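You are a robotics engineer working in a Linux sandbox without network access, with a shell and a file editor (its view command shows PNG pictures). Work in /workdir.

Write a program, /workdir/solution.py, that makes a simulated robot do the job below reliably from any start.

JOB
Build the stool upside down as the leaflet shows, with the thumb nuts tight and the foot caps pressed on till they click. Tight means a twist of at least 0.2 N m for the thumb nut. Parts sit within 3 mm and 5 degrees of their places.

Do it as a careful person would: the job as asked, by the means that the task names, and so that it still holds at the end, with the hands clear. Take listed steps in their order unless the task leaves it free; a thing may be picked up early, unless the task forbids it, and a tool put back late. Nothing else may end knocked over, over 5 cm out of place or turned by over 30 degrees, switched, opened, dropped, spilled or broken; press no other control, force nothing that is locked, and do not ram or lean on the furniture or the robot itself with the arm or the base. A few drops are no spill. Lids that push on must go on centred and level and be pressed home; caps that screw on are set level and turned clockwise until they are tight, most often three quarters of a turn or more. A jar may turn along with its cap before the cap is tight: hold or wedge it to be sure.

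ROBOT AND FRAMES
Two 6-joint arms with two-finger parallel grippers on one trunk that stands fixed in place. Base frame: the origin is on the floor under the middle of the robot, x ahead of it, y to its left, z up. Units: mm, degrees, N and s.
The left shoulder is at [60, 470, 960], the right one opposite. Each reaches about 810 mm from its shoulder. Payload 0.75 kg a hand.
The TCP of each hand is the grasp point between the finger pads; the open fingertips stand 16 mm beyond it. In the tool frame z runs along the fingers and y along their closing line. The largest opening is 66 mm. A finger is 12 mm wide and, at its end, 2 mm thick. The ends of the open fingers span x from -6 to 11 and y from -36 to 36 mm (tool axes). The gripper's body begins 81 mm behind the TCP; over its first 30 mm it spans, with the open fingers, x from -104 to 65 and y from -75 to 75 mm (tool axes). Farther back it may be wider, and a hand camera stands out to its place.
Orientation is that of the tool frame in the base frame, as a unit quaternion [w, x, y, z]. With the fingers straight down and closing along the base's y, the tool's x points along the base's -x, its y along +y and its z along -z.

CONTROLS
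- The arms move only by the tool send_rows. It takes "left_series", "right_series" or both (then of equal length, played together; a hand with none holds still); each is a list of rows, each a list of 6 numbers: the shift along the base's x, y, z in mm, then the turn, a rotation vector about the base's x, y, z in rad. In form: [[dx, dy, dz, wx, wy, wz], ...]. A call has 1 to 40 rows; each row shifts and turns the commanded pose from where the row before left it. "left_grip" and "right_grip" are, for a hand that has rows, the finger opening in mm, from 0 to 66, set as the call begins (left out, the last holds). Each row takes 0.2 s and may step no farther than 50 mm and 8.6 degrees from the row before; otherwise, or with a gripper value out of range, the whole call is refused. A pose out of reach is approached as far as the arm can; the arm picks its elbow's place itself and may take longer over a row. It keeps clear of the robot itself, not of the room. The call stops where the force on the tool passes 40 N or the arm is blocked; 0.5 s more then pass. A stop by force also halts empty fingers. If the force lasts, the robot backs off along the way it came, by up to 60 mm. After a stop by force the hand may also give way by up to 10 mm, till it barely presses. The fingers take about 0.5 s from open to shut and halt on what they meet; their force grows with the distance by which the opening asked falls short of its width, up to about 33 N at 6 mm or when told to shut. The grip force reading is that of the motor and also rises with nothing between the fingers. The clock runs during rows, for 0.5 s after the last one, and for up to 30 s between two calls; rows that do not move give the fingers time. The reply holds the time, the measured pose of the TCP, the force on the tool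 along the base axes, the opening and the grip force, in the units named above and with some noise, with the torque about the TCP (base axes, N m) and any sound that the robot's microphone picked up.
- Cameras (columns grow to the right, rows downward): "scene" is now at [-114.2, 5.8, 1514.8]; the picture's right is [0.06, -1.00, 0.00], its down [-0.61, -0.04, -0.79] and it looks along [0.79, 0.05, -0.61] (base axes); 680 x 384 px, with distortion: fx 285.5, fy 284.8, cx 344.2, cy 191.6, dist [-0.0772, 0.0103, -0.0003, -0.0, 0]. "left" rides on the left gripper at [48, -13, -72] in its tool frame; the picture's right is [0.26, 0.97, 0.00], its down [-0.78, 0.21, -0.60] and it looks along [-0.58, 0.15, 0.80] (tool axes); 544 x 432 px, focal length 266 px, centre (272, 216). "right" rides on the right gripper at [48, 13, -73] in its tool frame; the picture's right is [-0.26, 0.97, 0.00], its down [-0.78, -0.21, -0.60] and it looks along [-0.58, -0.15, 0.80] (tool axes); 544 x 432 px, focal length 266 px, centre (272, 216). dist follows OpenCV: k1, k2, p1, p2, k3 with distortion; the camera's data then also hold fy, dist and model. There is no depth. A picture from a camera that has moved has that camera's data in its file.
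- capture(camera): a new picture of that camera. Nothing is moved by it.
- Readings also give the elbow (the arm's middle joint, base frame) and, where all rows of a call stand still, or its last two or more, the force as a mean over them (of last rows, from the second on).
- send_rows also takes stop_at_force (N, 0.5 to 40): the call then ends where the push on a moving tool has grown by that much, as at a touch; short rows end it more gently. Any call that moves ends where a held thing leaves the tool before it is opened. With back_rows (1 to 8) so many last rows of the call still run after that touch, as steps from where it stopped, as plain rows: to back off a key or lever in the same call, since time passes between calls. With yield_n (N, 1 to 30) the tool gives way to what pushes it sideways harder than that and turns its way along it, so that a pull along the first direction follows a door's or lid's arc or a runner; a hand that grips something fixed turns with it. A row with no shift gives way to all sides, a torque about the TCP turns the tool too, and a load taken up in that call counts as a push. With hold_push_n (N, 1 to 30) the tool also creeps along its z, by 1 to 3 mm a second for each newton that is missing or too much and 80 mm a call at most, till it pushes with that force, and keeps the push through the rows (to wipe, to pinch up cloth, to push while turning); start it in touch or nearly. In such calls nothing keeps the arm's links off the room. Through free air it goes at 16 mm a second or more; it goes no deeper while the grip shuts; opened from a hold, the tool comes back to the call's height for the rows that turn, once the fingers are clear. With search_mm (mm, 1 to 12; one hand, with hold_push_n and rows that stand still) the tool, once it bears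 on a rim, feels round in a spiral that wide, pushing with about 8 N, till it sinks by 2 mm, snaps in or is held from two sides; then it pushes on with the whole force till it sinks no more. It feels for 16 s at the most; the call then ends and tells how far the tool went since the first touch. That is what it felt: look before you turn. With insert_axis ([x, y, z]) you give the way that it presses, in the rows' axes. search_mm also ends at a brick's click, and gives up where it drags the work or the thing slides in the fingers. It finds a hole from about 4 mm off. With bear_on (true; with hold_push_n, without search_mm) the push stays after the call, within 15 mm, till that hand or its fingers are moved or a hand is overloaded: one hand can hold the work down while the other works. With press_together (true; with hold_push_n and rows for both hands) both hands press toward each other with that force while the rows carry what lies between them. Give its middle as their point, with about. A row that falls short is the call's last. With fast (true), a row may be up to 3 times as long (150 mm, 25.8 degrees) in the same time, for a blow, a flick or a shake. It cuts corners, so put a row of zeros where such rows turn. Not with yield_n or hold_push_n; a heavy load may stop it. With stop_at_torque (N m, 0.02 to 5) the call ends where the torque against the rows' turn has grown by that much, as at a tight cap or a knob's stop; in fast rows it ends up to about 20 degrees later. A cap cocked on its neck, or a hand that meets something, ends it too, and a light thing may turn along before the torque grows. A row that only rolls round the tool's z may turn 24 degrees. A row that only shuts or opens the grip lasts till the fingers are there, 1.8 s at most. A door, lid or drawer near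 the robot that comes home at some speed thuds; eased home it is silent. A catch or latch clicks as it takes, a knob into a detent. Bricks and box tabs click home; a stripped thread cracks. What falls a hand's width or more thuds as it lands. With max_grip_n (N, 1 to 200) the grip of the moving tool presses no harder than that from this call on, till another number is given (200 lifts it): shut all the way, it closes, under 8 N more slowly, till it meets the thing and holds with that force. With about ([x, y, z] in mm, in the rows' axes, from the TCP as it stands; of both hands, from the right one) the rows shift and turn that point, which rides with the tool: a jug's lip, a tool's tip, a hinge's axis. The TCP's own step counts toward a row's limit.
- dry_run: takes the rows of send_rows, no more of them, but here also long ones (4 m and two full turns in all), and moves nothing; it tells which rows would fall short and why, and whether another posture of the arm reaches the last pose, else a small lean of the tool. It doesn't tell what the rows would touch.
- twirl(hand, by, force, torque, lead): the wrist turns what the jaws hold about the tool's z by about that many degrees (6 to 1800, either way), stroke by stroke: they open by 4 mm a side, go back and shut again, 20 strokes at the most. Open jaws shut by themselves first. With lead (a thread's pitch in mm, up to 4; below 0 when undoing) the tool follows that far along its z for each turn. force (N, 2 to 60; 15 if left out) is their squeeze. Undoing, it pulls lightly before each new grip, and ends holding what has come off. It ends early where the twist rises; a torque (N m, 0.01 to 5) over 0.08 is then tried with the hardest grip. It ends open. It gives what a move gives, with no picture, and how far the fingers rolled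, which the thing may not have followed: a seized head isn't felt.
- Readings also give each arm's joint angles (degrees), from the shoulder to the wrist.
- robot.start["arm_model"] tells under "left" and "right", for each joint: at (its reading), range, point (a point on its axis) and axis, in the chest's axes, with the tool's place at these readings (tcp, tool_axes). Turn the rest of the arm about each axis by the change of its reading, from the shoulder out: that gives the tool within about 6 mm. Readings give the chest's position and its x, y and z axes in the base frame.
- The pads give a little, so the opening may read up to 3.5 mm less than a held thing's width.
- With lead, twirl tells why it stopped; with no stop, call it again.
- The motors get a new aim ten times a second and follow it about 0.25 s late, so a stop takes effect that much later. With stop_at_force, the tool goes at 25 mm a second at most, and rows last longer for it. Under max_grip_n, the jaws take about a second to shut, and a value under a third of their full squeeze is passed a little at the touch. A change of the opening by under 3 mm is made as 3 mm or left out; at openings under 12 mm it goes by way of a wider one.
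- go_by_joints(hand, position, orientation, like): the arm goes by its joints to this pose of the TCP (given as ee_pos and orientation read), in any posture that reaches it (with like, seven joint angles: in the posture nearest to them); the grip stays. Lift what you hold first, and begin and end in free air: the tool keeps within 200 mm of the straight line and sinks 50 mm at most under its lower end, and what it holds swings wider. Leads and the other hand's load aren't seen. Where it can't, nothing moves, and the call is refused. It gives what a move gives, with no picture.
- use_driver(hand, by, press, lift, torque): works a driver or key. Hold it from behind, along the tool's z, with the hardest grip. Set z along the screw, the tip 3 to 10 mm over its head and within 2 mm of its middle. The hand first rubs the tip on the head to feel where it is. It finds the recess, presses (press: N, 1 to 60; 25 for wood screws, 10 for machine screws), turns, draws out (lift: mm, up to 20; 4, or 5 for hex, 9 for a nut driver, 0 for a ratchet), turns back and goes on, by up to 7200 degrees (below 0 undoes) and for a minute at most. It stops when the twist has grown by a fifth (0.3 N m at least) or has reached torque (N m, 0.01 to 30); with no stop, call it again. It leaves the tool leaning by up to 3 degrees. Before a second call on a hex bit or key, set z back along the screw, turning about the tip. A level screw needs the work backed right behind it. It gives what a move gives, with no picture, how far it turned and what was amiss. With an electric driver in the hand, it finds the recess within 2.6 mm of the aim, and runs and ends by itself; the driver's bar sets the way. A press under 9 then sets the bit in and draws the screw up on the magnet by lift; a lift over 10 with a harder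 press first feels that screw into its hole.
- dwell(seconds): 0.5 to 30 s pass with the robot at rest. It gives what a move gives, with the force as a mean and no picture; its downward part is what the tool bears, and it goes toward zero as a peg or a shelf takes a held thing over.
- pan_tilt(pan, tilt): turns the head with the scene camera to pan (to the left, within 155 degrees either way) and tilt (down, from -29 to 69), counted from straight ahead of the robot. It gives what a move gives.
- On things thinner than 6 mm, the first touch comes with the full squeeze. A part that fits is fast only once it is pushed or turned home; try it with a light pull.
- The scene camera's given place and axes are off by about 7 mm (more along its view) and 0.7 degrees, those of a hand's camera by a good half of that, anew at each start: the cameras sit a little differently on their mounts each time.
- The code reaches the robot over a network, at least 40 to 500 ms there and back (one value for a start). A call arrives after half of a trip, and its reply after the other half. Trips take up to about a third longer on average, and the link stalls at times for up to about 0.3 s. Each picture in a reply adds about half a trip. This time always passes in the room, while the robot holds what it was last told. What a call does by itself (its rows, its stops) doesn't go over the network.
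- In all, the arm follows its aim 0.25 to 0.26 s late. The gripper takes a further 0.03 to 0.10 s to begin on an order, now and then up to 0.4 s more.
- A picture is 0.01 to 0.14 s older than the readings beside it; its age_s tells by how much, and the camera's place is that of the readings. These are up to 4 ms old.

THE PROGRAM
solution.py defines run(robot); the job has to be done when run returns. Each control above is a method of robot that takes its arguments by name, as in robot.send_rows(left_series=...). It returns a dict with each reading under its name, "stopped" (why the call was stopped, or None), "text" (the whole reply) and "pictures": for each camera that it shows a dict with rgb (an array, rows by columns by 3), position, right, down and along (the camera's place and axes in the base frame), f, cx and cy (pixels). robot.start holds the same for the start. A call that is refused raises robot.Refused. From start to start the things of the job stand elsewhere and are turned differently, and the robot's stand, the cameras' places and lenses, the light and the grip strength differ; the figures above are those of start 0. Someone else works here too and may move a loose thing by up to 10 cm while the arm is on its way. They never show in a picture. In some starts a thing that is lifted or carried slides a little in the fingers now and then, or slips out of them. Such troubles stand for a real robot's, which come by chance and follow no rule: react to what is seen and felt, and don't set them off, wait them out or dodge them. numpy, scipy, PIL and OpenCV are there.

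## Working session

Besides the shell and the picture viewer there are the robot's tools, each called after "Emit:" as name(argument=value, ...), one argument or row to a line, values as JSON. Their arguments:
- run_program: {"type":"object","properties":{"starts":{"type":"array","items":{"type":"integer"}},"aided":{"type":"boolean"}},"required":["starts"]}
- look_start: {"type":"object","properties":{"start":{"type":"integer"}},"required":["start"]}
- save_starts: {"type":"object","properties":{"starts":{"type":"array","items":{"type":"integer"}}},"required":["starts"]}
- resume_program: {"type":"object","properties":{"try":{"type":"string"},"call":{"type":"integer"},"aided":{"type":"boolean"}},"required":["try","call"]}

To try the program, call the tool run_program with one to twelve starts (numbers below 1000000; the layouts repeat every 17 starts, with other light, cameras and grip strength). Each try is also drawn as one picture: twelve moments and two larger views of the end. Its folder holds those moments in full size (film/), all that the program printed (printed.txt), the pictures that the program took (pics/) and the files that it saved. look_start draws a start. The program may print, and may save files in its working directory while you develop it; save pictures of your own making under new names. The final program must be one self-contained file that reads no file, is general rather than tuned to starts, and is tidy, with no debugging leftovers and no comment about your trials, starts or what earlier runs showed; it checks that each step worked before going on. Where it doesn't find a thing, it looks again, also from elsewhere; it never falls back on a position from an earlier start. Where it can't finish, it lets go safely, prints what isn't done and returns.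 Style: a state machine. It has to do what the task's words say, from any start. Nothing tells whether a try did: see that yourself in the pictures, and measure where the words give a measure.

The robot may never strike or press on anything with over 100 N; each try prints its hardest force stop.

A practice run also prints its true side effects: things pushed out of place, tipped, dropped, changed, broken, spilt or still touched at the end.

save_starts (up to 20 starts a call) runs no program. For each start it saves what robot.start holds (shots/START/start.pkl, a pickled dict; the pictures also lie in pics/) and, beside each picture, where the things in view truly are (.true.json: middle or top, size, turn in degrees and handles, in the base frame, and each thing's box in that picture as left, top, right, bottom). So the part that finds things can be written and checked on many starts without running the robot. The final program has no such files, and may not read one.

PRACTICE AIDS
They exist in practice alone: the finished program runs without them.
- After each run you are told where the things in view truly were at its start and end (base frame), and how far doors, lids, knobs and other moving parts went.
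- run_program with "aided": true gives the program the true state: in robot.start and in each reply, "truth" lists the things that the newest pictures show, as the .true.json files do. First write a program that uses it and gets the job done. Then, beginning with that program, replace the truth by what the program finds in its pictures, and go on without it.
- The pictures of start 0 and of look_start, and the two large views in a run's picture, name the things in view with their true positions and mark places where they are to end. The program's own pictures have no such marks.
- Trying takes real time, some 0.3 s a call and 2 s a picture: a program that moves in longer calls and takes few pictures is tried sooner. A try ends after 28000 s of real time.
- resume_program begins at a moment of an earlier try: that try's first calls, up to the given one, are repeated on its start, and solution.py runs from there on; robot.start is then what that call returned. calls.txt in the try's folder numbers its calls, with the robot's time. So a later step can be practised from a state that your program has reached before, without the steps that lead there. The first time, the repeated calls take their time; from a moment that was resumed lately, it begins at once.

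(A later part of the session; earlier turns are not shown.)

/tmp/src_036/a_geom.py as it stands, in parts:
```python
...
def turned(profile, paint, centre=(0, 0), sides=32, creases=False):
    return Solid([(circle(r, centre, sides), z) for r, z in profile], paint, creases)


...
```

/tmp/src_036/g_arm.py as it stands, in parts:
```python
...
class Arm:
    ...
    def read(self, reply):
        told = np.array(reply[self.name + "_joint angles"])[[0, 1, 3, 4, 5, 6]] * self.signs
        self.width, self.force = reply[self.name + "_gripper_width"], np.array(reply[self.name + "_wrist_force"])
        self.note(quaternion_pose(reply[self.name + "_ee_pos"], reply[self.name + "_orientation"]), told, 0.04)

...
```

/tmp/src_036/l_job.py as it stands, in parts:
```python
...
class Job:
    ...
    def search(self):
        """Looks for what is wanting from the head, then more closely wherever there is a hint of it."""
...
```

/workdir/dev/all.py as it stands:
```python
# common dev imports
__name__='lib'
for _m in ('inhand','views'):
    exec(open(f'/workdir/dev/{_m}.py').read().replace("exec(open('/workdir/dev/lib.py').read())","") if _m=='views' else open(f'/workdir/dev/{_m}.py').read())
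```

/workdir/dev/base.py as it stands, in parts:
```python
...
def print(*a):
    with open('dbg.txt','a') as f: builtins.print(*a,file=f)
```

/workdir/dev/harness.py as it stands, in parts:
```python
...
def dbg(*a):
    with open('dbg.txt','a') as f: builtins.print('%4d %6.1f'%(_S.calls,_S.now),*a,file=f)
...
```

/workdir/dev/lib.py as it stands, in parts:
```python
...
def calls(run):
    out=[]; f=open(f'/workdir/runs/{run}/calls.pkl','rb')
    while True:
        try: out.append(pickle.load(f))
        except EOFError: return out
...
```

Emit:
run_program(
  starts=[238,242,244,245,248,250,251,252,253],
)

```text
start 238: the program ran to its end; ended at 2460 s after 1320 calls; force stops 0; side effects: none; picture: runs/036_start238/film.png
truly, at the start (base frame, mm): stool seat middle [608.0, 68.0, 761.0], turned 87.0 degrees; tie strap middle [506.0, 343.0, 756.0], turned -67.0 degrees; tie strap middle [556.0, 364.0, 756.0], turned -67.0 degrees; gold stool leg middle [711.0, 535.0, 829.0], turned -58.0 degrees; washer middle [478.0, -139.0, 759.0], turned -97.0 degrees; gold stool leg middle [774.0, 348.0, 829.0], turned -116.0 degrees; washer middle [471.0, -189.0, 759.0], turned -97.0 degrees; gold stool leg middle [702.0, -210.0, 829.0], turned -89.0 degrees; washer middle [465.0, -238.0, 759.0], turned -97.0 degrees; gold stool leg middle [556.0, -425.0, 829.0], turned 10.0 degrees; washer middle [459.0, -288.0, 759.0], turned -97.0 degrees; thumb nut middle [405.0, -149.0, 748.0], turned 111.0 degrees; foot cap middle [557.0, 497.0, 752.0], turned -13.0 degrees; thumb nut middle [710.0, -331.0, 748.0], turned -57.0 degrees; foot cap middle [407.0, 220.0, 752.0], turned 173.0 degrees; thumb nut middle [394.0, -389.0, 748.0], turned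 20.0 degrees
truly, at the end (base frame, mm): stool seat middle [432.0, 47.0, 761.0], turned 89.0 degrees; tie strap middle [363.0, 47.0, 767.0], turned 89.0 degrees; tie strap middle [503.0, 46.0, 767.0], turned 89.0 degrees; gold stool leg middle [518.0, 132.0, 851.0], turned 179.0 degrees; washer middle [504.0, 116.0, 771.0], turned -22.0 degrees; gold stool leg middle [349.0, 133.0, 851.0], turned -91.0 degrees; gold stool leg middle [517.0, -40.0, 851.0], turned 89.0 degrees; washer middle [364.0, 119.0, 771.0], turned -144.0 degrees; gold stool leg middle [347.0, -36.0, 851.0], turned -1.0 degrees; thumb nut middle [361.0, -22.0, 780.0], turned 87.0 degrees; foot cap middle [559.0, 171.0, 934.0], turned 89.0 degrees; thumb nut middle [363.0, 118.0, 780.0], turned -25.0 degrees; foot cap middle [556.0, -80.0, 934.0], turned 179.0 degrees; thumb nut middle [501.0, -24.0, 780.0], turned 98.0 degrees; foot cap middle [306.0, -75.0, 934.0], turned 89.0 degrees; thumb nut middle [503.0, 116.0, 780.0], turned 115.0 degrees
The stool is built.

start 242: the program ran to its end; ended at 2093 s after 1243 calls; force stops 0; side effects: none; picture: runs/036_start242/film.png
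truly, at the start (base frame, mm): stool seat middle [499.0, -70.0, 761.0], turned -86.0 degrees; tie strap middle [344.0, 206.0, 756.0], turned -88.0 degrees; tie strap middle [398.0, 208.0, 756.0], turned -88.0 degrees; gold stool leg middle [592.0, 317.0, 829.0], turned -176.0 degrees; washer middle [460.0, -279.0, 759.0], turned -101.0 degrees; gold stool leg middle [577.0, 174.0, 829.0], turned 36.0 degrees; washer middle [450.0, -328.0, 759.0], turned -101.0 degrees; gold stool leg middle [734.0, -553.0, 829.0], turned 158.0 degrees; washer middle [440.0, -377.0, 759.0], turned -101.0 degrees; gold stool leg middle [708.0, -386.0, 829.0], turned -113.0 degrees; washer middle [430.0, -426.0, 759.0], turned -101.0 degrees; thumb nut middle [334.0, -571.0, 748.0], turned -130.0 degrees; foot cap middle [645.0, 420.0, 752.0], turned -130.0 degrees; thumb nut middle [331.0, -286.0, 748.0], turned -111.0 degrees; foot cap middle [728.0, 298.0, 752.0], turned 155.0 degrees; thumb nut middle [611.0, -471.0, 748.0], turned -152.0 degrees
truly, at the end (base frame, mm): stool seat middle [410.0, -65.0, 761.0], turned -92.0 degrees; tie strap middle [340.0, -62.0, 767.0], turned 88.0 degrees; tie strap middle [481.0, -69.0, 767.0], turned -92.0 degrees; gold stool leg middle [499.0, 16.0, 851.0], turned 177.0 degrees; washer middle [482.0, 3.0, 771.0], turned -167.0 degrees; gold stool leg middle [328.0, 23.0, 851.0], turned -92.0 degrees; washer middle [478.0, -138.0, 771.0], turned -15.0 degrees; gold stool leg middle [491.0, -154.0, 851.0], turned 87.0 degrees; gold stool leg middle [322.0, -147.0, 851.0], turned -3.0 degrees; washer middle [337.0, -133.0, 771.0], turned -179.0 degrees; thumb nut middle [338.0, -132.0, 780.0], turned -41.0 degrees; foot cap middle [281.0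, -185.0, 934.0], turned 177.0 degrees; thumb nut middle [343.0, 8.0, 780.0], turned 12.0 degrees; foot cap middle [541.0, 54.0, 934.0], turned 87.0 degrees; thumb nut middle [477.0, -138.0, 780.0], turned -151.0 degrees; foot cap middle [290.0, 65.0, 934.0], turned -2.0 degrees
The stool is built.

start 244: the program ran to its end; ended at 2606 s after 1557 calls; force stops 0; side effects: none; picture: runs/036_start244/film.png
truly, at the start (base frame, mm): stool seat middle [422.0, 26.0, 761.0], turned -2.0 degrees; tie strap middle [378.0, 300.0, 756.0], turned -90.0 degrees; tie strap middle [432.0, 300.0, 756.0], turned -90.0 degrees; gold stool leg middle [682.0, 374.0, 829.0], turned 10.0 degrees; washer middle [390.0, -225.0, 759.0], turned -90.0 degrees; gold stool leg middle [529.0, 455.0, 829.0], turned 28.0 degrees; washer middle [390.0, -275.0, 759.0], turned -90.0 degrees; gold stool leg middle [485.0, -359.0, 829.0], turned -169.0 degrees; washer middle [390.0, -325.0, 759.0], turned -90.0 degrees; gold stool leg middle [778.0, -385.0, 829.0], turned 0.0 degrees; washer middle [390.0, -375.0, 759.0], turned -90.0 degrees; thumb nut middle [544.0, -456.0, 748.0], turned -95.0 degrees; foot cap middle [536.0, 281.0, 752.0], turned 76.0 degrees; thumb nut middle [302.0, -201.0, 748.0], turned 131.0 degrees; foot cap middle [330.0, 219.0, 752.0], turned 53.0 degrees; thumb nut middle [388.0, -519.0, 748.0], turned -105.0 degrees
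truly, at the end (base frame, mm): stool seat middle [423.0, 26.0, 761.0], turned -1.0 degrees; tie strap middle [422.0, -43.0, 767.0], turned 179.0 degrees; tie strap middle [425.0, 96.0, 767.0], turned 179.0 degrees; gold stool leg middle [509.0, 109.0, 851.0], turned 179.0 degrees; gold stool leg middle [341.0, 113.0, 851.0], turned -91.0 degrees; washer middle [355.0, 98.0, 771.0], turned -147.0 degrees; gold stool leg middle [336.0, -57.0, 851.0], turned -2.0 degrees; washer middle [351.0, -42.0, 771.0], turned -94.0 degrees; gold stool leg middle [507.0, -61.0, 851.0], turned 89.0 degrees; washer middle [491.0, -45.0, 771.0], turned 89.0 degrees; thumb nut middle [351.0, -42.0, 781.0], turned -26.0 degrees; foot cap middle [546.0, -102.0, 934.0], turned 179.0 degrees; thumb nut middle [495.0, 95.0, 780.0], turned -149.0 degrees; foot cap middle [294.0, -95.0, 934.0], turned 88.0 degrees; thumb nut middle [355.0, 98.0, 780.0], turned 165.0 degrees; foot cap middle [550.0, 149.0, 934.0], turned 89.0 degrees
The stool is built.

start 245: the program ran to its end; ended at 2186 s after 1351 calls; force stops 0; side effects: none; picture: runs/036_start245/film.png
truly, at the start (base frame, mm): stool seat middle [461.0, 42.0, 761.0], turned -90.0 degrees; tie strap middle [382.0, 339.0, 756.0], turned -101.0 degrees; tie strap middle [435.0, 329.0, 756.0], turned -101.0 degrees; gold stool leg middle [596.0, 309.0, 829.0], turned -16.0 degrees; washer middle [409.0, -175.0, 759.0], turned -101.0 degrees; gold stool leg middle [686.0, 479.0, 829.0], turned 23.0 degrees; washer middle [400.0, -224.0, 759.0], turned -101.0 degrees; gold stool leg middle [692.0, -245.0, 829.0], turned -40.0 degrees; washer middle [391.0, -273.0, 759.0], turned -101.0 degrees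; gold stool leg middle [514.0, -251.0, 829.0], turned 28.0 degrees; washer middle [381.0, -323.0, 759.0], turned -101.0 degrees; thumb nut middle [297.0, -295.0, 748.0], turned 44.0 degrees; foot cap middle [278.0, 97.0, 752.0], turned 86.0 degrees; thumb nut middle [271.0, 4.0, 748.0], turned 173.0 degrees; foot cap middle [511.0, 479.0, 752.0], turned 156.0 degrees; thumb nut middle [297.0, -152.0, 748.0], turned -165.0 degrees
truly, at the end (base frame, mm): stool seat middle [437.0, 27.0, 761.0], turned -92.0 degrees; tie strap middle [367.0, 29.0, 767.0], turned -92.0 degrees; tie strap middle [507.0, 25.0, 767.0], turned -92.0 degrees; gold stool leg middle [356.0, 114.0, 851.0], turned -92.0 degrees; washer middle [509.0, 94.0, 771.0], turned 31.0 degrees; gold stool leg middle [525.0, 109.0, 851.0], turned 177.0 degrees; washer middle [369.0, 99.0, 771.0], turned -121.0 degrees; gold stool leg middle [519.0, -61.0, 851.0], turned 88.0 degrees; washer middle [504.0, -46.0, 771.0], turned -177.0 degrees; gold stool leg middle [350.0, -55.0, 851.0], turned -2.0 degrees; thumb nut middle [369.0, 99.0, 780.0], turned 117.0 degrees; foot cap middle [308.0, -93.0, 934.0], turned 88.0 degrees; thumb nut middle [365.0, -41.0, 780.0], turned -15.0 degrees; foot cap middle [557.0, -103.0, 934.0], turned 88.0 degrees; thumb nut middle [509.0, 95.0, 780.0], turned 79.0 degrees; foot cap middle [317.0, 156.0, 934.0], turned 178.0 degrees
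The stool is built.

start 248: the program ran to its end; ended at 2042 s after 1221 calls; force stops 1, the hardest at 46 N; side effects: none; picture: runs/036_start248/film.png
truly, at the start (base frame, mm): stool seat middle [501.0, 29.0, 761.0], turned -173.0 degrees; tie strap middle [413.0, 319.0, 756.0], turned -120.0 degrees; tie strap middle [460.0, 291.0, 756.0], turned -120.0 degrees; gold stool leg middle [539.0, 498.0, 829.0], turned -1.0 degrees; washer middle [358.0, -221.0, 759.0], turned -96.0 degrees; gold stool leg middle [739.0, 359.0, 829.0], turned -10.0 degrees; washer middle [353.0, -271.0, 759.0], turned -96.0 degrees; gold stool leg middle [510.0, -275.0, 829.0], turned 60.0 degrees; washer middle [348.0, -321.0, 759.0], turned -96.0 degrees; gold stool leg middle [713.0, -403.0, 829.0], turned -98.0 degrees; washer middle [343.0, -370.0, 759.0], turned -96.0 degrees; thumb nut middle [274.0, -240.0, 748.0], turned -93.0 degrees; foot cap middle [651.0, 254.0, 752.0], turned 26.0 degrees; thumb nut middle [276.0, 16.0, 748.0], turned 154.0 degrees; foot cap middle [278.0, 388.0, 752.0], turned -21.0 degrees; thumb nut middle [435.0, -406.0, 748.0], turned -56.0 degrees
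truly, at the end (base frame, mm): stool seat middle [438.0, -10.0, 761.0], turned -179.0 degrees; tie strap middle [436.0, 59.0, 767.0], turned -179.0 degrees; tie strap middle [440.0, -80.0, 767.0], turned 2.0 degrees; gold stool leg middle [351.0, 72.0, 851.0], turned -88.0 degrees; gold stool leg middle [520.0, 77.0, 851.0], turned -179.0 degrees; gold stool leg middle [355.0, -98.0, 851.0], turned 1.0 degrees; gold stool leg middle [525.0, -93.0, 851.0], turned 91.0 degrees; thumb nut middle [366.0, 58.0, 780.0], turned -162.0 degrees; foot cap middle [316.0, -139.0, 934.0], turned 2.0 degrees; thumb nut middle [506.0, 62.0, 780.0], turned -107.0 degrees; foot cap middle [310.0, 111.0, 934.0], turned 2.0 degrees; thumb nut middle [510.0, -78.0, 780.0], turned 169.0 degrees; foot cap middle [559.0, 118.0, 934.0], turned 92.0 degrees; thumb nut middle [370.0, -82.0, 780.0], turned 99.0 degrees; foot cap middle [565.0, -133.0, 934.0], turned 1.0 degrees; washer board middle [347.0, -300.0, 751.0], turned -96.0 degrees
The stool is built.

start 250: the program ran to its end; ended at 2692 s after 1586 calls; force stops 0; side effects: none; picture: runs/036_start250/film.png
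truly, at the start (base frame, mm): stool seat middle [457.0, -22.0, 761.0], turned -176.0 degrees; tie strap middle [367.0, 287.0, 756.0], turned -73.0 degrees; tie strap middle [419.0, 303.0, 756.0], turned -73.0 degrees; gold stool leg middle [605.0, 429.0, 829.0], turned 39.0 degrees; washer middle [368.0, -268.0, 759.0], turned -77.0 degrees; gold stool leg middle [603.0, 229.0, 829.0], turned 27.0 degrees; washer middle [379.0, -317.0, 759.0], turned -77.0 degrees; gold stool leg middle [508.0, -273.0, 829.0], turned -11.0 degrees; washer middle [390.0, -366.0, 759.0], turned -77.0 degrees; gold stool leg middle [714.0, -404.0, 829.0], turned -57.0 degrees; washer middle [401.0, -414.0, 759.0], turned -77.0 degrees; thumb nut middle [678.0, -294.0, 748.0], turned 78.0 degrees; foot cap middle [320.0, 476.0, 752.0], turned -167.0 degrees; thumb nut middle [262.0, -135.0, 748.0], turned 38.0 degrees; foot cap middle [276.0, 281.0, 752.0], turned -118.0 degrees; thumb nut middle [337.0, -476.0, 748.0], turned 10.0 degrees
truly, at the end (base frame, mm): stool seat middle [460.0, -28.0, 761.0], turned -178.0 degrees; tie strap middle [463.0, -97.0, 767.0], turned -178.0 degrees; tie strap middle [457.0, 42.0, 767.0], turned -178.0 degrees; gold stool leg middle [372.0, 54.0, 851.0], turned -88.0 degrees; washer middle [527.0, 45.0, 771.0], turned -19.0 degrees; gold stool leg middle [542.0, 60.0, 851.0], turned -178.0 degrees; washer middle [388.0, 40.0, 771.0], turned -121.0 degrees; gold stool leg middle [377.0, -116.0, 851.0], turned 2.0 degrees; gold stool leg middle [547.0, -110.0, 851.0], turned 92.0 degrees; thumb nut middle [532.0, -95.0, 781.0], turned -148.0 degrees; foot cap middle [580.0, 101.0, 934.0], turned 2.0 degrees; thumb nut middle [527.0, 45.0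, 780.0], turned 123.0 degrees; foot cap middle [331.0, 92.0, 934.0], turned 2.0 degrees; thumb nut middle [392.0, -100.0, 780.0], turned 46.0 degrees; foot cap middle [338.0, -157.0, 934.0], turned 2.0 degrees; thumb nut middle [387.0, 40.0, 780.0], turned 9.0 degrees
The stool is built.

start 251: the program ran to its end; ended at 1900 s after 1141 calls; force stops 0; side effects: none; picture: runs/036_start251/film.png
truly, at the start (base frame, mm): stool seat middle [500.0, -50.0, 761.0], turned -90.0 degrees; tie strap middle [417.0, 246.0, 756.0], turned -87.0 degrees; tie strap middle [471.0, 249.0, 756.0], turned -87.0 degrees; gold stool leg middle [436.0, 407.0, 829.0], turned 169.0 degrees; washer middle [387.0, -255.0, 759.0], turned -79.0 degrees; gold stool leg middle [670.0, 170.0, 829.0], turned -83.0 degrees; washer middle [397.0, -304.0, 759.0], turned -79.0 degrees; gold stool leg middle [562.0, -277.0, 829.0], turned 166.0 degrees; washer middle [406.0, -353.0, 759.0], turned -79.0 degrees; gold stool leg middle [723.0, -368.0, 829.0], turned 28.0 degrees; washer middle [416.0, -402.0, 759.0], turned -79.0 degrees; thumb nut middle [317.0, -431.0, 748.0], turned -77.0 degrees; foot cap middle [326.0, 353.0, 752.0], turned -116.0 degrees; thumb nut middle [524.0, -450.0, 748.0], turned 169.0 degrees; foot cap middle [360.0, 167.0, 752.0], turned -93.0 degrees; thumb nut middle [471.0, -486.0, 748.0], turned 7.0 degrees
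truly, at the end (base frame, mm): stool seat middle [412.0, -37.0, 761.0], turned -88.0 degrees; tie strap middle [341.0, -39.0, 767.0], turned -88.0 degrees; tie strap middle [482.0, -35.0, 767.0], turned 92.0 degrees; gold stool leg middle [324.0, 46.0, 851.0], turned -88.0 degrees; gold stool leg middle [494.0, 51.0, 851.0], turned -178.0 degrees; washer middle [343.0, -110.0, 771.0], turned -78.0 degrees; gold stool leg middle [499.0, -120.0, 851.0], turned 92.0 degrees; gold stool leg middle [329.0, -126.0, 851.0], turned 2.0 degrees; thumb nut middle [479.0, 35.0, 780.0], turned 65.0 degrees; foot cap middle [532.0, 93.0, 934.0], turned -178.0 degrees; thumb nut middle [339.0, 30.0, 780.0], turned 58.0 degrees; foot cap middle [282.0, 84.0, 934.0], turned -88.0 degrees; thumb nut middle [344.0, -109.0, 780.0], turned 1.0 degrees; foot cap middle [291.0, -167.0, 934.0], turned 92.0 degrees; thumb nut middle [484.0, -105.0, 780.0], turned 168.0 degrees; foot cap middle [540.0, -158.0, 934.0], turned -88.0 degrees
The stool is built.

start 252: the program ran to its end; ended at 2412 s after 1253 calls; force stops 0; side effects: none; picture: runs/036_start252/film.png
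truly, at the start (base frame, mm): stool seat middle [528.0, -59.0, 761.0], turned -83.0 degrees; tie strap middle [484.0, 282.0, 756.0], turned -97.0 degrees; tie strap middle [538.0, 275.0, 756.0], turned -97.0 degrees; gold stool leg middle [649.0, 330.0, 829.0], turned -12.0 degrees; washer middle [414.0, -277.0, 759.0], turned -88.0 degrees; gold stool leg middle [639.0, 179.0, 829.0], turned -172.0 degrees; washer middle [415.0, -327.0, 759.0], turned -88.0 degrees; gold stool leg middle [818.0, -390.0, 829.0], turned -107.0 degrees; washer middle [417.0, -377.0, 759.0], turned -88.0 degrees; gold stool leg middle [615.0, -488.0, 829.0], turned -172.0 degrees; washer middle [419.0, -427.0, 759.0], turned -88.0 degrees; thumb nut middle [689.0, -271.0, 748.0], turned 56.0 degrees; foot cap middle [332.0, 255.0, 752.0], turned -105.0 degrees; thumb nut middle [484.0, -490.0, 748.0], turned 152.0 degrees; foot cap middle [425.0, 242.0, 752.0], turned -101.0 degrees; thumb nut middle [533.0, -343.0, 748.0], turned -46.0 degrees
truly, at the end (base frame, mm): stool seat middle [421.0, -22.0, 761.0], turned -93.0 degrees; tie strap middle [351.0, -19.0, 767.0], turned 87.0 degrees; tie strap middle [491.0, -26.0, 767.0], turned -93.0 degrees; gold stool leg middle [341.0, 67.0, 851.0], turned -93.0 degrees; washer middle [494.0, 44.0, 771.0], turned 13.0 degrees; gold stool leg middle [511.0, 58.0, 851.0], turned 177.0 degrees; washer middle [356.0, 51.0, 771.0], turned -167.0 degrees; gold stool leg middle [501.0, -112.0, 851.0], turned 86.0 degrees; washer middle [348.0, -88.0, 771.0], turned -90.0 degrees; gold stool leg middle [332.0, -103.0, 851.0], turned -4.0 degrees; thumb nut middle [495.0, 44.0, 780.0], turned 76.0 degrees; foot cap middle [538.0, -155.0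, 934.0], turned -4.0 degrees; thumb nut middle [347.0, -89.0, 780.0], turned 127.0 degrees; foot cap middle [289.0, -140.0, 934.0], turned -94.0 degrees; thumb nut middle [487.0, -96.0, 780.0], turned 125.0 degrees; foot cap middle [552.0, 97.0, 934.0], turned -2.0 degrees
The stool is built.

start 253: the program ran to its end; ended at 2224 s after 1076 calls; force stops 0; side effects: none; picture: runs/036_start253/film.png
truly, at the start (base frame, mm): stool seat middle [513.0, -53.0, 761.0], turned 1.0 degrees; tie strap middle [398.0, 214.0, 756.0], turned -80.0 degrees; tie strap middle [451.0, 223.0, 756.0], turned -80.0 degrees; gold stool leg middle [547.0, 436.0, 829.0], turned 68.0 degrees; washer middle [343.0, -260.0, 759.0], turned -77.0 degrees; gold stool leg middle [573.0, 188.0, 829.0], turned -56.0 degrees; washer middle [354.0, -309.0, 759.0], turned -77.0 degrees; gold stool leg middle [325.0, -606.0, 829.0], turned -134.0 degrees; washer middle [365.0, -358.0, 759.0], turned -77.0 degrees; gold stool leg middle [535.0, -475.0, 829.0], turned 118.0 degrees; washer middle [376.0, -407.0, 759.0], turned -77.0 degrees; thumb nut middle [372.0, -468.0, 748.0], turned 97.0 degrees; foot cap middle [355.0, 362.0, 752.0], turned 143.0 degrees; thumb nut middle [268.0, -156.0, 748.0], turned -175.0 degrees; foot cap middle [668.0, 293.0, 752.0], turned 139.0 degrees; thumb nut middle [420.0, -481.0, 748.0], turned 88.0 degrees
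truly, at the end (base frame, mm): stool seat middle [398.0, -30.0, 761.0], turned -1.0 degrees; tie strap middle [398.0, -100.0, 767.0], turned 179.0 degrees; tie strap middle [400.0, 40.0, 767.0], turned 179.0 degrees; gold stool leg middle [315.0, 56.0, 851.0], turned -91.0 degrees; washer middle [328.0, -99.0, 771.0], turned -81.0 degrees; gold stool leg middle [484.0, 54.0, 851.0], turned 179.0 degrees; washer middle [330.0, 40.0, 771.0], turned 8.0 degrees; gold stool leg middle [313.0, -114.0, 851.0], turned -1.0 degrees; gold stool leg middle [482.0, -116.0, 851.0], turned 89.0 degrees; thumb nut middle [329.0, 41.0, 780.0], turned 61.0 degrees; foot cap middle [276.0, 96.0, 934.0], turned 179.0 degrees; thumb nut middle [467.0, -101.0, 780.0], turned -117.0 degrees; foot cap middle [524.0, 93.0, 934.0], turned 89.0 degrees; thumb nut middle [327.0, -99.0, 783.0], turned -33.0 degrees; foot cap middle [272.0, -153.0, 934.0], turned -1.0 degrees; thumb nut middle [469.0, 39.0, 780.0], turned 78.0 degrees
The stool is built.
```

```bash
cd /workdir; grep -n "STROKE\|=== TIGHTEN\|strokes\|UPSET" runs/036_start253/dbg.txt | cut -c1-150 | awk 'NR<=140'; cat runs/036_start253/printed.txt | head
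```

```text
928: 499  939.1 === TIGHTEN cpu 69 07:58:16
929: 499  939.1   strokes 3.0 right tilt 10 120
936: 507  957.6 STROKE 0 turned 114 twist 0.00 width 25.7 height 6.3 miss [-1.08  0.67 -3.12]
937: 509  964.2 STROKE 1 turned 114 twist 0.00 width 25.7 height 6.0 miss [-0.23 -0.29  0.04]
938: 511  970.2 STROKE 2 turned 114 twist 0.00 width 25.4 height 5.7 miss [-0.47 -0.1   1.07]
939: 513  976.2 STROKE 3 turned 114 twist 0.00 width 25.2 height 5.3 miss [ 0.22 -0.28  1.8 ]
944: 520  989.8 STROKE 4 turned 120 twist 0.00 width 25.7 height 5.1 miss [1.02 1.25 2.05]
945: 522  996.2 STROKE 5 turned 119 twist 0.00 width 25.9 height 4.8 miss [ 0.04 -0.73  0.21]
946: 524 1002.7 STROKE 6 turned 119 twist 0.00 width 25.4 height 4.5 miss [-0.17 -0.25  0.89]
947: 526 1009.2 STROKE 7 turned 119 twist 0.00 width 25.2 height 4.2 miss [-0.69 -0.48  1.54]
952: 533 1022.3 STROKE 8 turned 119 twist 0.00 width 25.9 height 3.8 miss [0.68 1.61 1.96]
953: 535 1028.5 STROKE 9 turned 119 twist 0.00 width 25.2 height 3.5 miss [-0.45 -0.63  1.57]
955: 539 1037.8 STROKE 10 turned 119 twist 0.00 width 25.7 height 3.1 miss [0.3  0.25 2.18]
956: 541 1044.2 STROKE 11 turned 118 twist 0.00 width 25.9 height 2.8 miss [-0.    0.83  0.49]
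960: 547 1055.6 STROKE 12 turned 120 twist 0.00 width 25.7 height 2.6 miss [0.46 2.98 0.85]
961: 549 1062.1 STROKE 13 turned 119 twist 0.00 width 25.4 height 2.2 miss [-0.41  0.21  0.63]
962: 551 1068.6 STROKE 14 turned 119 twist 0.00 width 25.4 height 1.9 miss [-0.48  0.52  0.79]
966: 557 1080.8 STROKE 15 turned 119 twist 0.00 width 25.7 height 1.6 miss [-0.15  0.63  2.13]
968: 560 1088.4 STROKE 16 turned 119 twist 0.00 width 25.9 height 1.3 miss [-0.41  1.62 -0.2 ]
969: 562 1094.8 STROKE 17 turned 119 twist 0.00 width 25.4 height 0.9 miss [0.16 0.64 1.11]
971: 565 1101.9 STROKE 18 turned 57 twist 1.00 width 24.7 height 0.6 miss [-0.46  0.44  1.4 ]
975: 571 1111.6 STROKE 19 turned 17 twist 1.00 width 25.0 height 0.6 miss [-2.31 -0.19  1.91]
978: 575 1118.2 STROKE 20 turned 25 twist 1.00 width 24.5 height 0.5 miss [-1.86  0.77  1.65]
1027: 605 1174.4 === TIGHTEN cpu 76 08:06:40
1028: 605 1174.4   strokes 2.2 right tilt 5 120
1035: 613 1191.6 STROKE 0 turned 119 twist 0.00 width 25.0 height 6.2 miss [ 0.64  1.54 -3.15]
1036: 615 1197.8 STROKE 1 turned 118 twist 0.00 width 25.0 height 5.9 miss [-0.35 -0.49 -0.13]
1037: 617 1203.6 STROKE 2 turned 118 twist 0.00 width 25.2 height 5.6 miss [-0.54 -0.28  0.39]
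1038: 619 1209.6 STROKE 3 turned 118 twist 0.00 width 25.0 height 5.3 miss [-0.81  0.2   1.36]
1043: 626 1223.0 STROKE 4 turned 118 twist 1.00 width 25.0 height 4.5 miss [1.57 0.2  2.48]
1047: 632 1234.3 STROKE 5 turned 117 twist 1.00 width 25.2 height 4.4 miss [2.98 1.27 0.33]
1050: 636 1243.1 STROKE 6 turned 117 twist 1.00 width 25.0 height 3.6 miss [1.2  1.3  0.33]
1053: 640 1251.9 STROKE 7 turned 117 twist 1.00 width 24.7 height 3.0 miss [1.14 1.52 1.34]
1057: 646 1263.5 STROKE 8 turned 117 twist 1.00 width 25.0 height 2.6 miss [1.56 1.55 2.2 ]
1062: 653 1276.7 STROKE 9 turned 117 twist 1.00 width 25.0 height 2.1 miss [2.5  1.39 1.66]
1124: 690 1340.4 === TIGHTEN cpu 85 08:12:27
1125: 690 1340.4   strokes 2.7 left tilt 5 120
1135: 700 1367.2 STROKE 0 turned 119 twist 0.00 width 25.2 height 6.0 miss [ 0.19  2.86 -5.54]
1136: 702 1373.4 STROKE 1 turned 119 twist 0.00 width 25.2 height 5.7 miss [ 0.61 -0.32 -0.47]
1137: 704 1379.2 STROKE 2 turned 118 twist 0.00 width 25.0 height 5.4 miss [ 0.32 -0.35 -0.04]
1138: 706 1385.3 STROKE 3 turned 119 twist 0.00 width 25.0 height 5.1 miss [ 0.37 -0.02  0.45]
1140: 709 1392.5 STROKE 4 turned 119 twist 0.00 width 25.0 height 4.8 miss [0.01 0.13 1.  ]
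1141: 711 1398.8 STROKE 5 turned 118 twist 0.00 width 24.7 height 4.4 miss [ 0.27 -0.48  1.62]
1143: 715 1407.5 STROKE 6 turned 119 twist 0.00 width 25.2 height 4.1 miss [ 0.03 -0.12  2.52]
1144: 717 1413.7 STROKE 7 turned 119 twist 0.00 width 25.0 height 3.8 miss [ 0.59 -0.82  0.61]
1146: 720 1420.7 STROKE 8 turned 119 twist 0.00 width 24.7 height 3.8 miss [0.53 0.06 0.69]
1148: 724 1429.4 STROKE 9 turned 119 twist 0.00 width 25.2 height 3.4 miss [0.55 0.34 1.87]
1149: 726 1435.5 STROKE 10 turned 119 twist 0.00 width 24.7 height 3.1 miss [0.9  0.08 1.56]
1151: 730 1444.2 STROKE 11 turned 119 twist 0.00 width 24.7 height 2.8 miss [0.55 0.5  2.25]
1153: 733 1451.3 STROKE 12 turned 119 twist 0.00 width 25.2 height 2.6 miss [ 1.62  0.09 -0.03]
1154: 735 1457.6 STROKE 13 turned 119 twist 0.00 width 24.7 height 2.2 miss [ 1.4  -0.03  0.97]
1155: 737 1463.8 STROKE 14 turned 118 twist 0.00 width 24.7 height 1.9 miss [1.51 0.56 1.37]
1158: 742 1473.9 STROKE 15 turned 119 twist 0.00 width 25.2 height 1.6 miss [0.99 0.46 2.27]
1160: 745 1480.9 STROKE 16 turned 119 twist 0.00 width 24.7 height 1.1 miss [1.29 0.36 1.49]
1162: 749 1489.6 STROKE 17 turned 118 twist 0.00 width 24.7 height 0.7 miss [1.11 0.12 2.37]
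1164: 752 1496.4 STROKE 18 turned 29 twist 1.00 width 24.7 height 0.4 miss [-0.84  1.21  0.15]
1167: 756 1503.1 STROKE 19 turned 7 twist 1.00 width 24.7 height 0.3 miss [-0.82  0.49  0.55]
1170: 760 1509.7 STROKE 20 turned 9 twist 1.00 width 24.7 height 0.3 miss [-0.67 -0.06  1.15]
1267: 826 1642.7 === TIGHTEN cpu 93 08:22:53
1268: 826 1642.7   strokes 5.4 left tilt 21 100
1279: 838 1678.2 STROKE 0 turned 53 twist 0.00 width 25.2 height 6.5 miss [-1.33  0.04 -2.69]
1280: 840 1683.2 STROKE 1 turned 53 twist 0.00 width 25.2 height 6.4 miss [0.84 1.81 0.28]
1281: 842 1688.0 STROKE 2 turned 53 twist 0.00 width 25.2 height 6.2 miss [-0.28  0.36  1.04]
1282: 844 1693.0 STROKE 3 turned 53 twist 0.00 width 25.2 height 6.1 miss [0.07 0.84 1.44]
1284: 847 1699.1 STROKE 4 turned 53 twist 0.00 width 25.2 height 6.1 miss [0.23 0.7  1.31]
1287: 852 1708.2 STROKE 5 turned 53 twist 0.00 width 25.4 height 6.0 miss [-0.13  1.01  1.88]
1288: 854 1713.0 STROKE 6 turned 52 twist 0.00 width 25.4 height 5.8 miss [ 1.11  0.89 -0.91]
1289: 856 1718.4 STROKE 7 turned 53 twist 0.00 width 25.2 height 5.7 miss [ 1.77  1.11 -0.57]
1291: 859 1725.3 STROKE 8 turned 99 twist 0.00 width 25.9 height 5.1 miss [1.39 1.51 0.54]
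1294: 864 1735.1 STROKE 9 turned 99 twist 0.00 width 25.9 height 4.8 miss [0.45 1.   1.9 ]
1295: 866 1740.8 STROKE 10 turned 98 twist 0.00 width 25.9 height 4.5 miss [ 1.42  1.59 -0.56]
1296: 868 1746.6 STROKE 11 turned 98 twist 0.00 width 25.9 height 4.2 miss [1.08 1.45 0.8 ]
1298: 871 1753.5 STROKE 12 turned 98 twist 0.00 width 25.9 height 4.0 miss [0.57 1.55 0.92]
1300: 875 1762.0 STROKE 13 turned 99 twist 0.00 width 26.2 height 3.8 miss [0.49 1.16 2.38]
1301: 877 1767.7 STROKE 14 turned 98 twist 0.00 width 25.9 height 3.5 miss [ 1.26  0.46 -1.17]
1302: 879 1773.4 STROKE 15 turned 98 twist 0.00 width 25.9 height 3.2 miss [ 1.5   1.55 -0.64]
1304: 882 1780.4 STROKE 16 turned 98 twist 0.00 width 25.9 height 3.1 miss [0.05 1.1  0.36]
1305: 884 1785.9 STROKE 17 turned 98 twist 0.00 width 25.9 height 2.8 miss [1.08 1.35 0.54]
1307: 888 1794.2 STROKE 18 turned 98 twist 0.00 width 25.9 height 2.5 miss [-0.11  0.97  2.19]
1308: 890 1799.6 STROKE 19 turned 98 twist 0.00 width 25.9 height 2.3 miss [ 1.74  0.88 -0.6 ]
1310: 893 1806.5 STROKE 20 turned 98 twist 0.00 width 25.9 height 2.4 miss [ 1.69  0.44 -1.53]
1311: 895 1812.2 STROKE 21 turned 98 twist 0.00 width 25.9 height 2.1 miss [1.64 0.71 0.29]
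1312: 897 1817.8 STROKE 22 turned 98 twist 0.00 width 25.9 height 1.8 miss [2.54 0.62 0.78]
1313: 899 1823.5 STROKE 23 turned 98 twist 0.00 width 25.9 height 1.5 miss [0.69 0.51 1.43]
1315: 902 1830.4 STROKE 24 turned 99 twist 0.00 width 25.9 height 1.4 miss [0.35 1.69 0.8 ]
1316: 904 1835.9 STROKE 25 turned 99 twist 0.00 width 25.9 height 1.1 miss [1.35 0.86 1.54]
1319: 909 1845.7 STROKE 26 turned 98 twist 0.00 width 25.9 height 0.9 miss [0.41 1.61 2.56]
1321: 912 1852.7 STROKE 27 turned 69 twist 1.00 width 24.7 height 0.6 miss [ 1.    0.68 -0.91]
1324: 916 1861.0 STROKE 28 turned 62 twist 1.00 width 24.7 height 0.6 miss [ 0.33  1.56 -1.7 ]
1328: 922 1870.9 STROKE 29 turned 11 twist 1.00 width 26.4 height 0.8 miss [-1.02  1.23 -2.18]
The stool is built.
```

```bash
cd /workdir; sed -n 1036,1066p runs/036_start253/dbg.txt | cut -c1-260; cat > /tmp/t.py <<'EOF'
exec(open('/workdir/dev/all.py').read())
for c,n,kw,r in calls('036_start253'):
    if 612<=c<=654 and n=='send_rows' and 'stop_at_torque' in kw or 560<=c<=576 and 'stop_at_torque' in kw:
        print(c,r['stopped'],r['right_wrist_torque'],r['right_wrist_force'],r['right_joint angles'],r['time'])
EOF
python3 /tmp/t.py | cut -c1-260
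```

```text
 615 1197.8 STROKE 1 turned 118 twist 0.00 width 25.0 height 5.9 miss [-0.35 -0.49 -0.13]
 617 1203.6 STROKE 2 turned 118 twist 0.00 width 25.2 height 5.6 miss [-0.54 -0.28  0.39]
 619 1209.6 STROKE 3 turned 118 twist 0.00 width 25.0 height 5.3 miss [-0.81  0.2   1.36]
 621 1212.7   look r [ 0.52 -0.27  0.18  0.02 -0.05 -0.  ] seat 0.25 leg 0.60 leg 0.52 stra 0.28 stra 0.50 nut 0.32 wash 0.68
 622 1215.3   nudge [-1.32  1.04 -2.42  0.    0.    0.  ] by [-3.42 -1.96 -5.22] exp [-1.39  0.8  -2.25  0.27 -0.18  0.21] got [-2.8   0.57 -3.15  0.1  -0.17  0.23]
 623 1217.0   nudge [ 1.48  0.46  0.73 -0.1   0.17 -0.23] by [ 4.88  0.61 -0.37] exp [ 1.45  0.49  0.79  0.13 -0.11  0.05] got [ 2.14  0.31  1.07  0.18 -0.16  0.02]
 625 1221.7     >> send_rows ['stopped in row 9 (right hand): the torque grew by the amount asked; the commanded pose is now the measured one']
 626 1223.0 STROKE 4 turned 118 twist 1.00 width 25.0 height 4.5 miss [1.57 0.2  2.48]
 628 1225.8   look r [ 0.39 -0.22  0.11  0.02  0.01  0.04] seat 0.25 leg 0.61 leg 0.50 stra 0.24 stra 0.53 nut 0.33 wash 0.69
 629 1228.5   nudge [-1.67  2.78 -0.29  0.    0.    0.  ] by [-3.27  0.68 -2.84] exp [-1.7   2.67 -0.11  0.25 -0.2  -0.  ] got [-2.01  2.19 -0.81  0.2  -0.23 -0.02]
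 631 1233.1     >> send_rows ['stopped in row 9 (right hand): the torque grew by the amount asked; the commanded pose is now the measured one']
 632 1234.3 STROKE 5 turned 117 twist 1.00 width 25.2 height 4.4 miss [2.98 1.27 0.33]
 634 1237.2   look r [ 0.49 -0.14 -0.01  0.04  0.03  0.04] seat 0.22 leg 0.60 leg 0.44 stra 0.22 stra 0.53 nut 0.25 wash 0.72
 635 1241.9     >> send_rows ['stopped in row 9 (right hand): the torque grew by the amount asked; the commanded pose is now the measured one']
 636 1243.1 STROKE 6 turned 117 twist 1.00 width 25.0 height 3.6 miss [1.2  1.3  0.33]
 638 1246.0   look r [ 0.37 -0.12  0.02  0.04 -0.01  0.04] seat 0.25 leg 0.60 leg 0.50 stra 0.27 stra 0.51 nut 0.26 wash 0.66
 639 1250.7     >> send_rows ['stopped in row 9 (right hand): the torque grew by the amount asked; the commanded pose is now the measured one']
 640 1251.9 STROKE 7 turned 117 twist 1.00 width 24.7 height 3.0 miss [1.14 1.52 1.34]
 642 1254.9   look r [ 0.25 -0.04  0.05  0.06  0.    0.04] seat 0.25 leg 0.61 leg 0.48 stra 0.21 stra 0.54 nut 0.28 wash 0.68
 643 1257.6   nudge [-0.47  2.11 -2.23  0.    0.    0.  ] by [-2.42 -0.59 -5.88] exp [-0.56  1.99 -1.95  0.54 -0.37  0.19] got [-0.27  2.81 -1.29  0.54 -0.45  0.08]
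 645 1262.3     >> send_rows ['stopped in row 9 (right hand): the torque grew by the amount asked; the commanded pose is now the measured one']
 646 1263.5 STROKE 8 turned 117 twist 1.00 width 25.0 height 2.6 miss [1.56 1.55 2.2 ]
 648 1266.6   look r [ 0.31 -0.41  0.06  0.02  0.    0.02] seat 0.25 leg 0.59 leg 0.48 stra 0.24 stra 0.53 nut 0.29 wash 0.69
 649 1269.3   nudge [-1.3   2.56 -1.63  0.    0.    0.  ] by [-3.4  -0.29 -5.63] exp [-1.41  2.46 -1.4   0.44 -0.32  0.03] got [-1.16  1.25 -2.12  0.33 -0.37  0.08]
 650 1270.7   nudge [-0.14  1.31  0.49 -0.33  0.37 -0.08] by [ 1.16  3.06 -0.51] exp [-0.09  1.26  0.57  0.12 -0.09  0.02] got [ 0.04  0.79  0.3   0.07 -0.07 -0.02]
 652 1275.4     >> send_rows ['stopped in row 9 (right hand): the torque grew by the amount asked; the commanded pose is now the measured one']
 653 1276.7 STROKE 9 turned 117 twist 1.00 width 25.0 height 2.1 miss [2.5  1.39 1.66]
 656 1281.9   follow r 5 miss [-0.04 -0.44  0.42 -0.03 -0.43 -0.09] F [ 0.4  0.3 -2.9]
 656 1281.9 === CHOOSE cpu 81 08:10:43
 656 1281.9   direct nut [ 379.93 -480.74  739.34] -> [341.21  29.27 771.23] right 1.4 apart 4.1
 656 1281.9 === PICK cpu 82 08:10:44
560 None [0.06, 0.29, 0.1] [-0.7, 0.0, -0.1] [47.4, 46.5, 0.0, 69.6, -14.9, 58.1, -39.4] 1088.4
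562 None [-0.02, 0.33, 0.06] [-1.7, -0.8, 0.1] [47.3, 46.4, 0.0, 69.5, -14.9, 58.4, -39.3] 1094.8
564 stopped in row 7 (right hand): the torque grew by the amount asked; the commanded pose is now the measured one [-0.07, 0.06, -0.33] [-0.1, 1.5, 1.2] [47.4, 46.4, 0.0, 69.6, -15.4, 58.2, -100.7] 1100.6
570 stopped in row 6 (right hand): the torque grew by the amount asked; the commanded pose is now the measured one [0.29, -0.11, -0.25] [-1.9, -2.9, 0.1] [47.4, 46.3, 0.0, 69.8, -15.0, 58.0, -140.4] 1110.3
574 stopped in row 6 (right hand): the torque grew by the amount asked; the commanded pose is now the measured one [0.12, -0.05, -0.38] [6.1, 5.2, -0.5] [47.2, 46.3, 0.0, 69.7, -15.4, 57.3, -133.0] 1117.0
613 None [0.49, -0.12, 0.16] [-1.9, -5.5, 1.4] [54.6, 36.7, 0.0, 87.1, -1.2, 60.5, 90.6] 1191.6
615 None [0.39, -0.24, 0.06] [-2.2, -4.9, 3.6] [54.6, 36.6, 0.0, 87.2, -1.3, 60.3, 90.7] 1197.8
617 None [0.4, 0.34, 0.31] [-1.8, -6.7, 4.5] [54.6, 36.6, 0.0, 87.3, -1.3, 60.2, 90.6] 1203.6
619 None [0.38, -0.25, 0.05] [-2.4, -6.3, 1.7] [54.6, 36.5, 0.0, 87.2, -1.2, 60.3, 90.5] 1209.6
625 stopped in row 9 (right hand): the torque grew by the amount asked; the commanded pose is now the measured one [0.35, -0.34, 0.02] [-2.1, -3.1, -0.9] [54.7, 36.5, 0.0, 87.8, -1.3, 59.4, 90.1] 1221.7
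631 stopped in row 9 (right hand): the torque grew by the amount asked; the commanded pose is now the measured one [0.22, -0.18, -0.02] [-0.6, -2.6, -0.2] [54.8, 36.4, 0.0, 88.1, -1.3, 58.9, 88.8] 1233.1
635 stopped in row 9 (right hand): the torque grew by the amount asked; the commanded pose is now the measured one [0.39, -0.42, -0.01] [-1.6, -2.2, 0.3] [54.8, 36.3, 0.0, 88.1, -1.3, 59.0, 88.8] 1241.9
639 stopped in row 9 (right hand): the torque grew by the amount asked; the commanded pose is now the measured one [0.32, -0.39, 0.01] [-1.4, -2.7, 1.0] [54.8, 36.3, 0.0, 88.1, -1.3, 59.0, 88.7] 1250.7
645 stopped in row 9 (right hand): the torque grew by the amount asked; the commanded pose is now the measured one [0.46, -0.31, 0.02] [-1.8, -3.3, -0.3] [54.7, 36.3, 0.0, 88.4, -1.5, 58.5, 89.4] 1262.3
652 stopped in row 9 (right hand): the torque grew by the amount asked; the commanded pose is now the measured one [0.45, -0.37, 0.02] [-1.6, -3.1, 0.5] [54.8, 36.2, 0.0, 88.8, -1.5, 57.8, 88.9] 1275.4
```

```bash
cd /workdir; cat > dev/stalls.py <<'EOF'
# last strokes of each tightening: turned(+ if stalled), total
import sys,glob,re
for f in sorted(sum((glob.glob(f'/workdir/runs/{p}/dbg.txt') for p in sys.argv[1:]),[])):
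    print(f.split('/')[-2]); cur=None; out=[]
    for l in open(f):
        if ' strokes ' in l: cur=[l.split()[0],' '.join(l.split()[4:]),[]]; out.append(cur)
        m=re.search(r'STROKE (\d+) turned (-?\d+) twist ([\d.]+) width ([\d.]+) height (-?[\d.]+)',l)
        if m and cur: cur[2].append((int(m[2]),float(m[3])>0,float(m[5])))
    for c,info,s in out:
        if not s: continue
        tot=sum(a for a,_,_ in s); first=next((i for i,x in enumerate(s) if x[1]),len(s))
        print('   ',c,info,'n',len(s),'tot',tot,'h %.1f'%s[-1][2],'|',' '.join('%d%s'%(a,'*'*b) for a,b,_ in s[max(first-1,0):]))
EOF
python3 dev/stalls.py '036_*'
```

```text
036_start238
    686 left tilt 5 120 n 21 tot 2185 h -0.1 | 119 31* 8* 4*
    801 right tilt 5 120 n 21 tot 2176 h 0.3 | 118 14* 5* 15*
    922 right tilt 18 80 n 33 tot 2335 h 0.6 | 79 31* 26* 27*
    1077 left tilt 5 120 n 21 tot 2169 h 0.2 | 118 9* 12* 8*
036_start242
    533 right tilt 10 100 n 25 tot 2313 h 1.0 | 99 57* 41* 40*
    687 right tilt 5 100 n 25 tot 2229 h 0.7 | 98 20* 10* 23*
    798 right tilt 14 100 n 26 tot 2320 h 0.2 | 98 89* 21* 34*
    937 left tilt 21 60 n 43 tot 2410 h 0.0 | 58 44* 36* 40*
036_start244
    473 right tilt 10 100 n 24 tot 2208 h 0.7 | 99 98* 20* 13*
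    594 right tilt 5 120 n 11 tot 1293 h 2.8 | 118 118* 118* 118 117* 118* 118* 117* 117* 117* 117*
    652 right tilt 5 100 n 8 tot 782 h 0.4 | 98 98* 97* 97* 97* 97*
    735 left tilt 5 120 n 21 tot 2175 h 0.7 | 118 20* 11* 8*
    869 left tilt 10 120 n 21 tot 2248 h 0.1 | 119 84* 40* 6*
036_start245
    548 right tilt 5 120 n 20 tot 2147 h -0.4 | 120 104* 5* 17*
    664 right tilt 18 80 n 32 tot 2291 h 0.8 | 80 74* 19* 24*
    838 left tilt 14 80 n 30 tot 2233 h -0.1 | 78 67* 25* 21*
    1101 left tilt 10 100 n 25 tot 2208 h 0.4 | 98 25* 6* 7*
036_start248
    566 right tilt 14 120 n 23 tot 2249 h 0.9 | 118 45* 5* 9*
    708 right tilt 5 120 n 21 tot 2171 h 1.1 | 118 16* 6* 10*
    824 left tilt 18 80 n 32 tot 2280 h 0.1 | 78 72* 44* 5*
    964 left tilt 5 120 n 21 tot 2191 h 1.2 | 119 25* 15* 10*
036_start250
    502 right tilt 5 120 n 21 tot 2229 h 0.7 | 118 16* 55* 25*
    720 left tilt 5 120 n 21 tot 2197 h 0.9 | 118 19* 16* 24*
    854 right tilt 14 80 n 28 tot 1989 h 1.4 | 79 27* 79 28* 20* 19*
    1052 left tilt 21 80 n 38 tot 2754 h 0.6 | 78 64* 79 79 65* 80 79 79
    1345 left tilt 21 80 n 14 tot 751 h 0.5 | 42* 43* 53 44* 53 54 45* 53 53 58* 59* 75* 59* 60*
036_start251
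    474 right tilt 5 120 n 21 tot 2290 h 0.9 | 119 95* 25* 28*
    606 right tilt 5 120 n 21 tot 2222 h -0.0 | 118 14* 54* 15*
    711 left tilt 5 120 n 21 tot 2182 h 0.8 | 118 20* 7* 18*
    873 left tilt 18 80 n 32 tot 2321 h 0.7 | 78 68* 45* 49*
036_start252
    628 right tilt 10 120 n 22 tot 2415 h 0.1 | 119 64* 46* 69*
    745 right tilt 5 120 n 21 tot 2287 h -1.0 | 118 34* 36* 79*
    866 left tilt 5 120 n 21 tot 2249 h 0.5 | 118 32* 39* 39*
    980 left tilt 18 80 n 34 tot 2464 h 0.5 | 79 52* 60* 58* 56*
036_start253
    499 right tilt 10 120 n 21 tot 2222 h 0.5 | 119 57* 17* 25*
    605 right tilt 5 120 n 10 tot 1176 h 2.1 | 118 118* 117* 117* 117* 117* 117*
    690 left tilt 5 120 n 21 tot 2183 h 0.3 | 118 29* 7* 9*
    826 left tilt 21 100 n 30 tot 2432 h 0.8 | 98 69* 62* 11*
```

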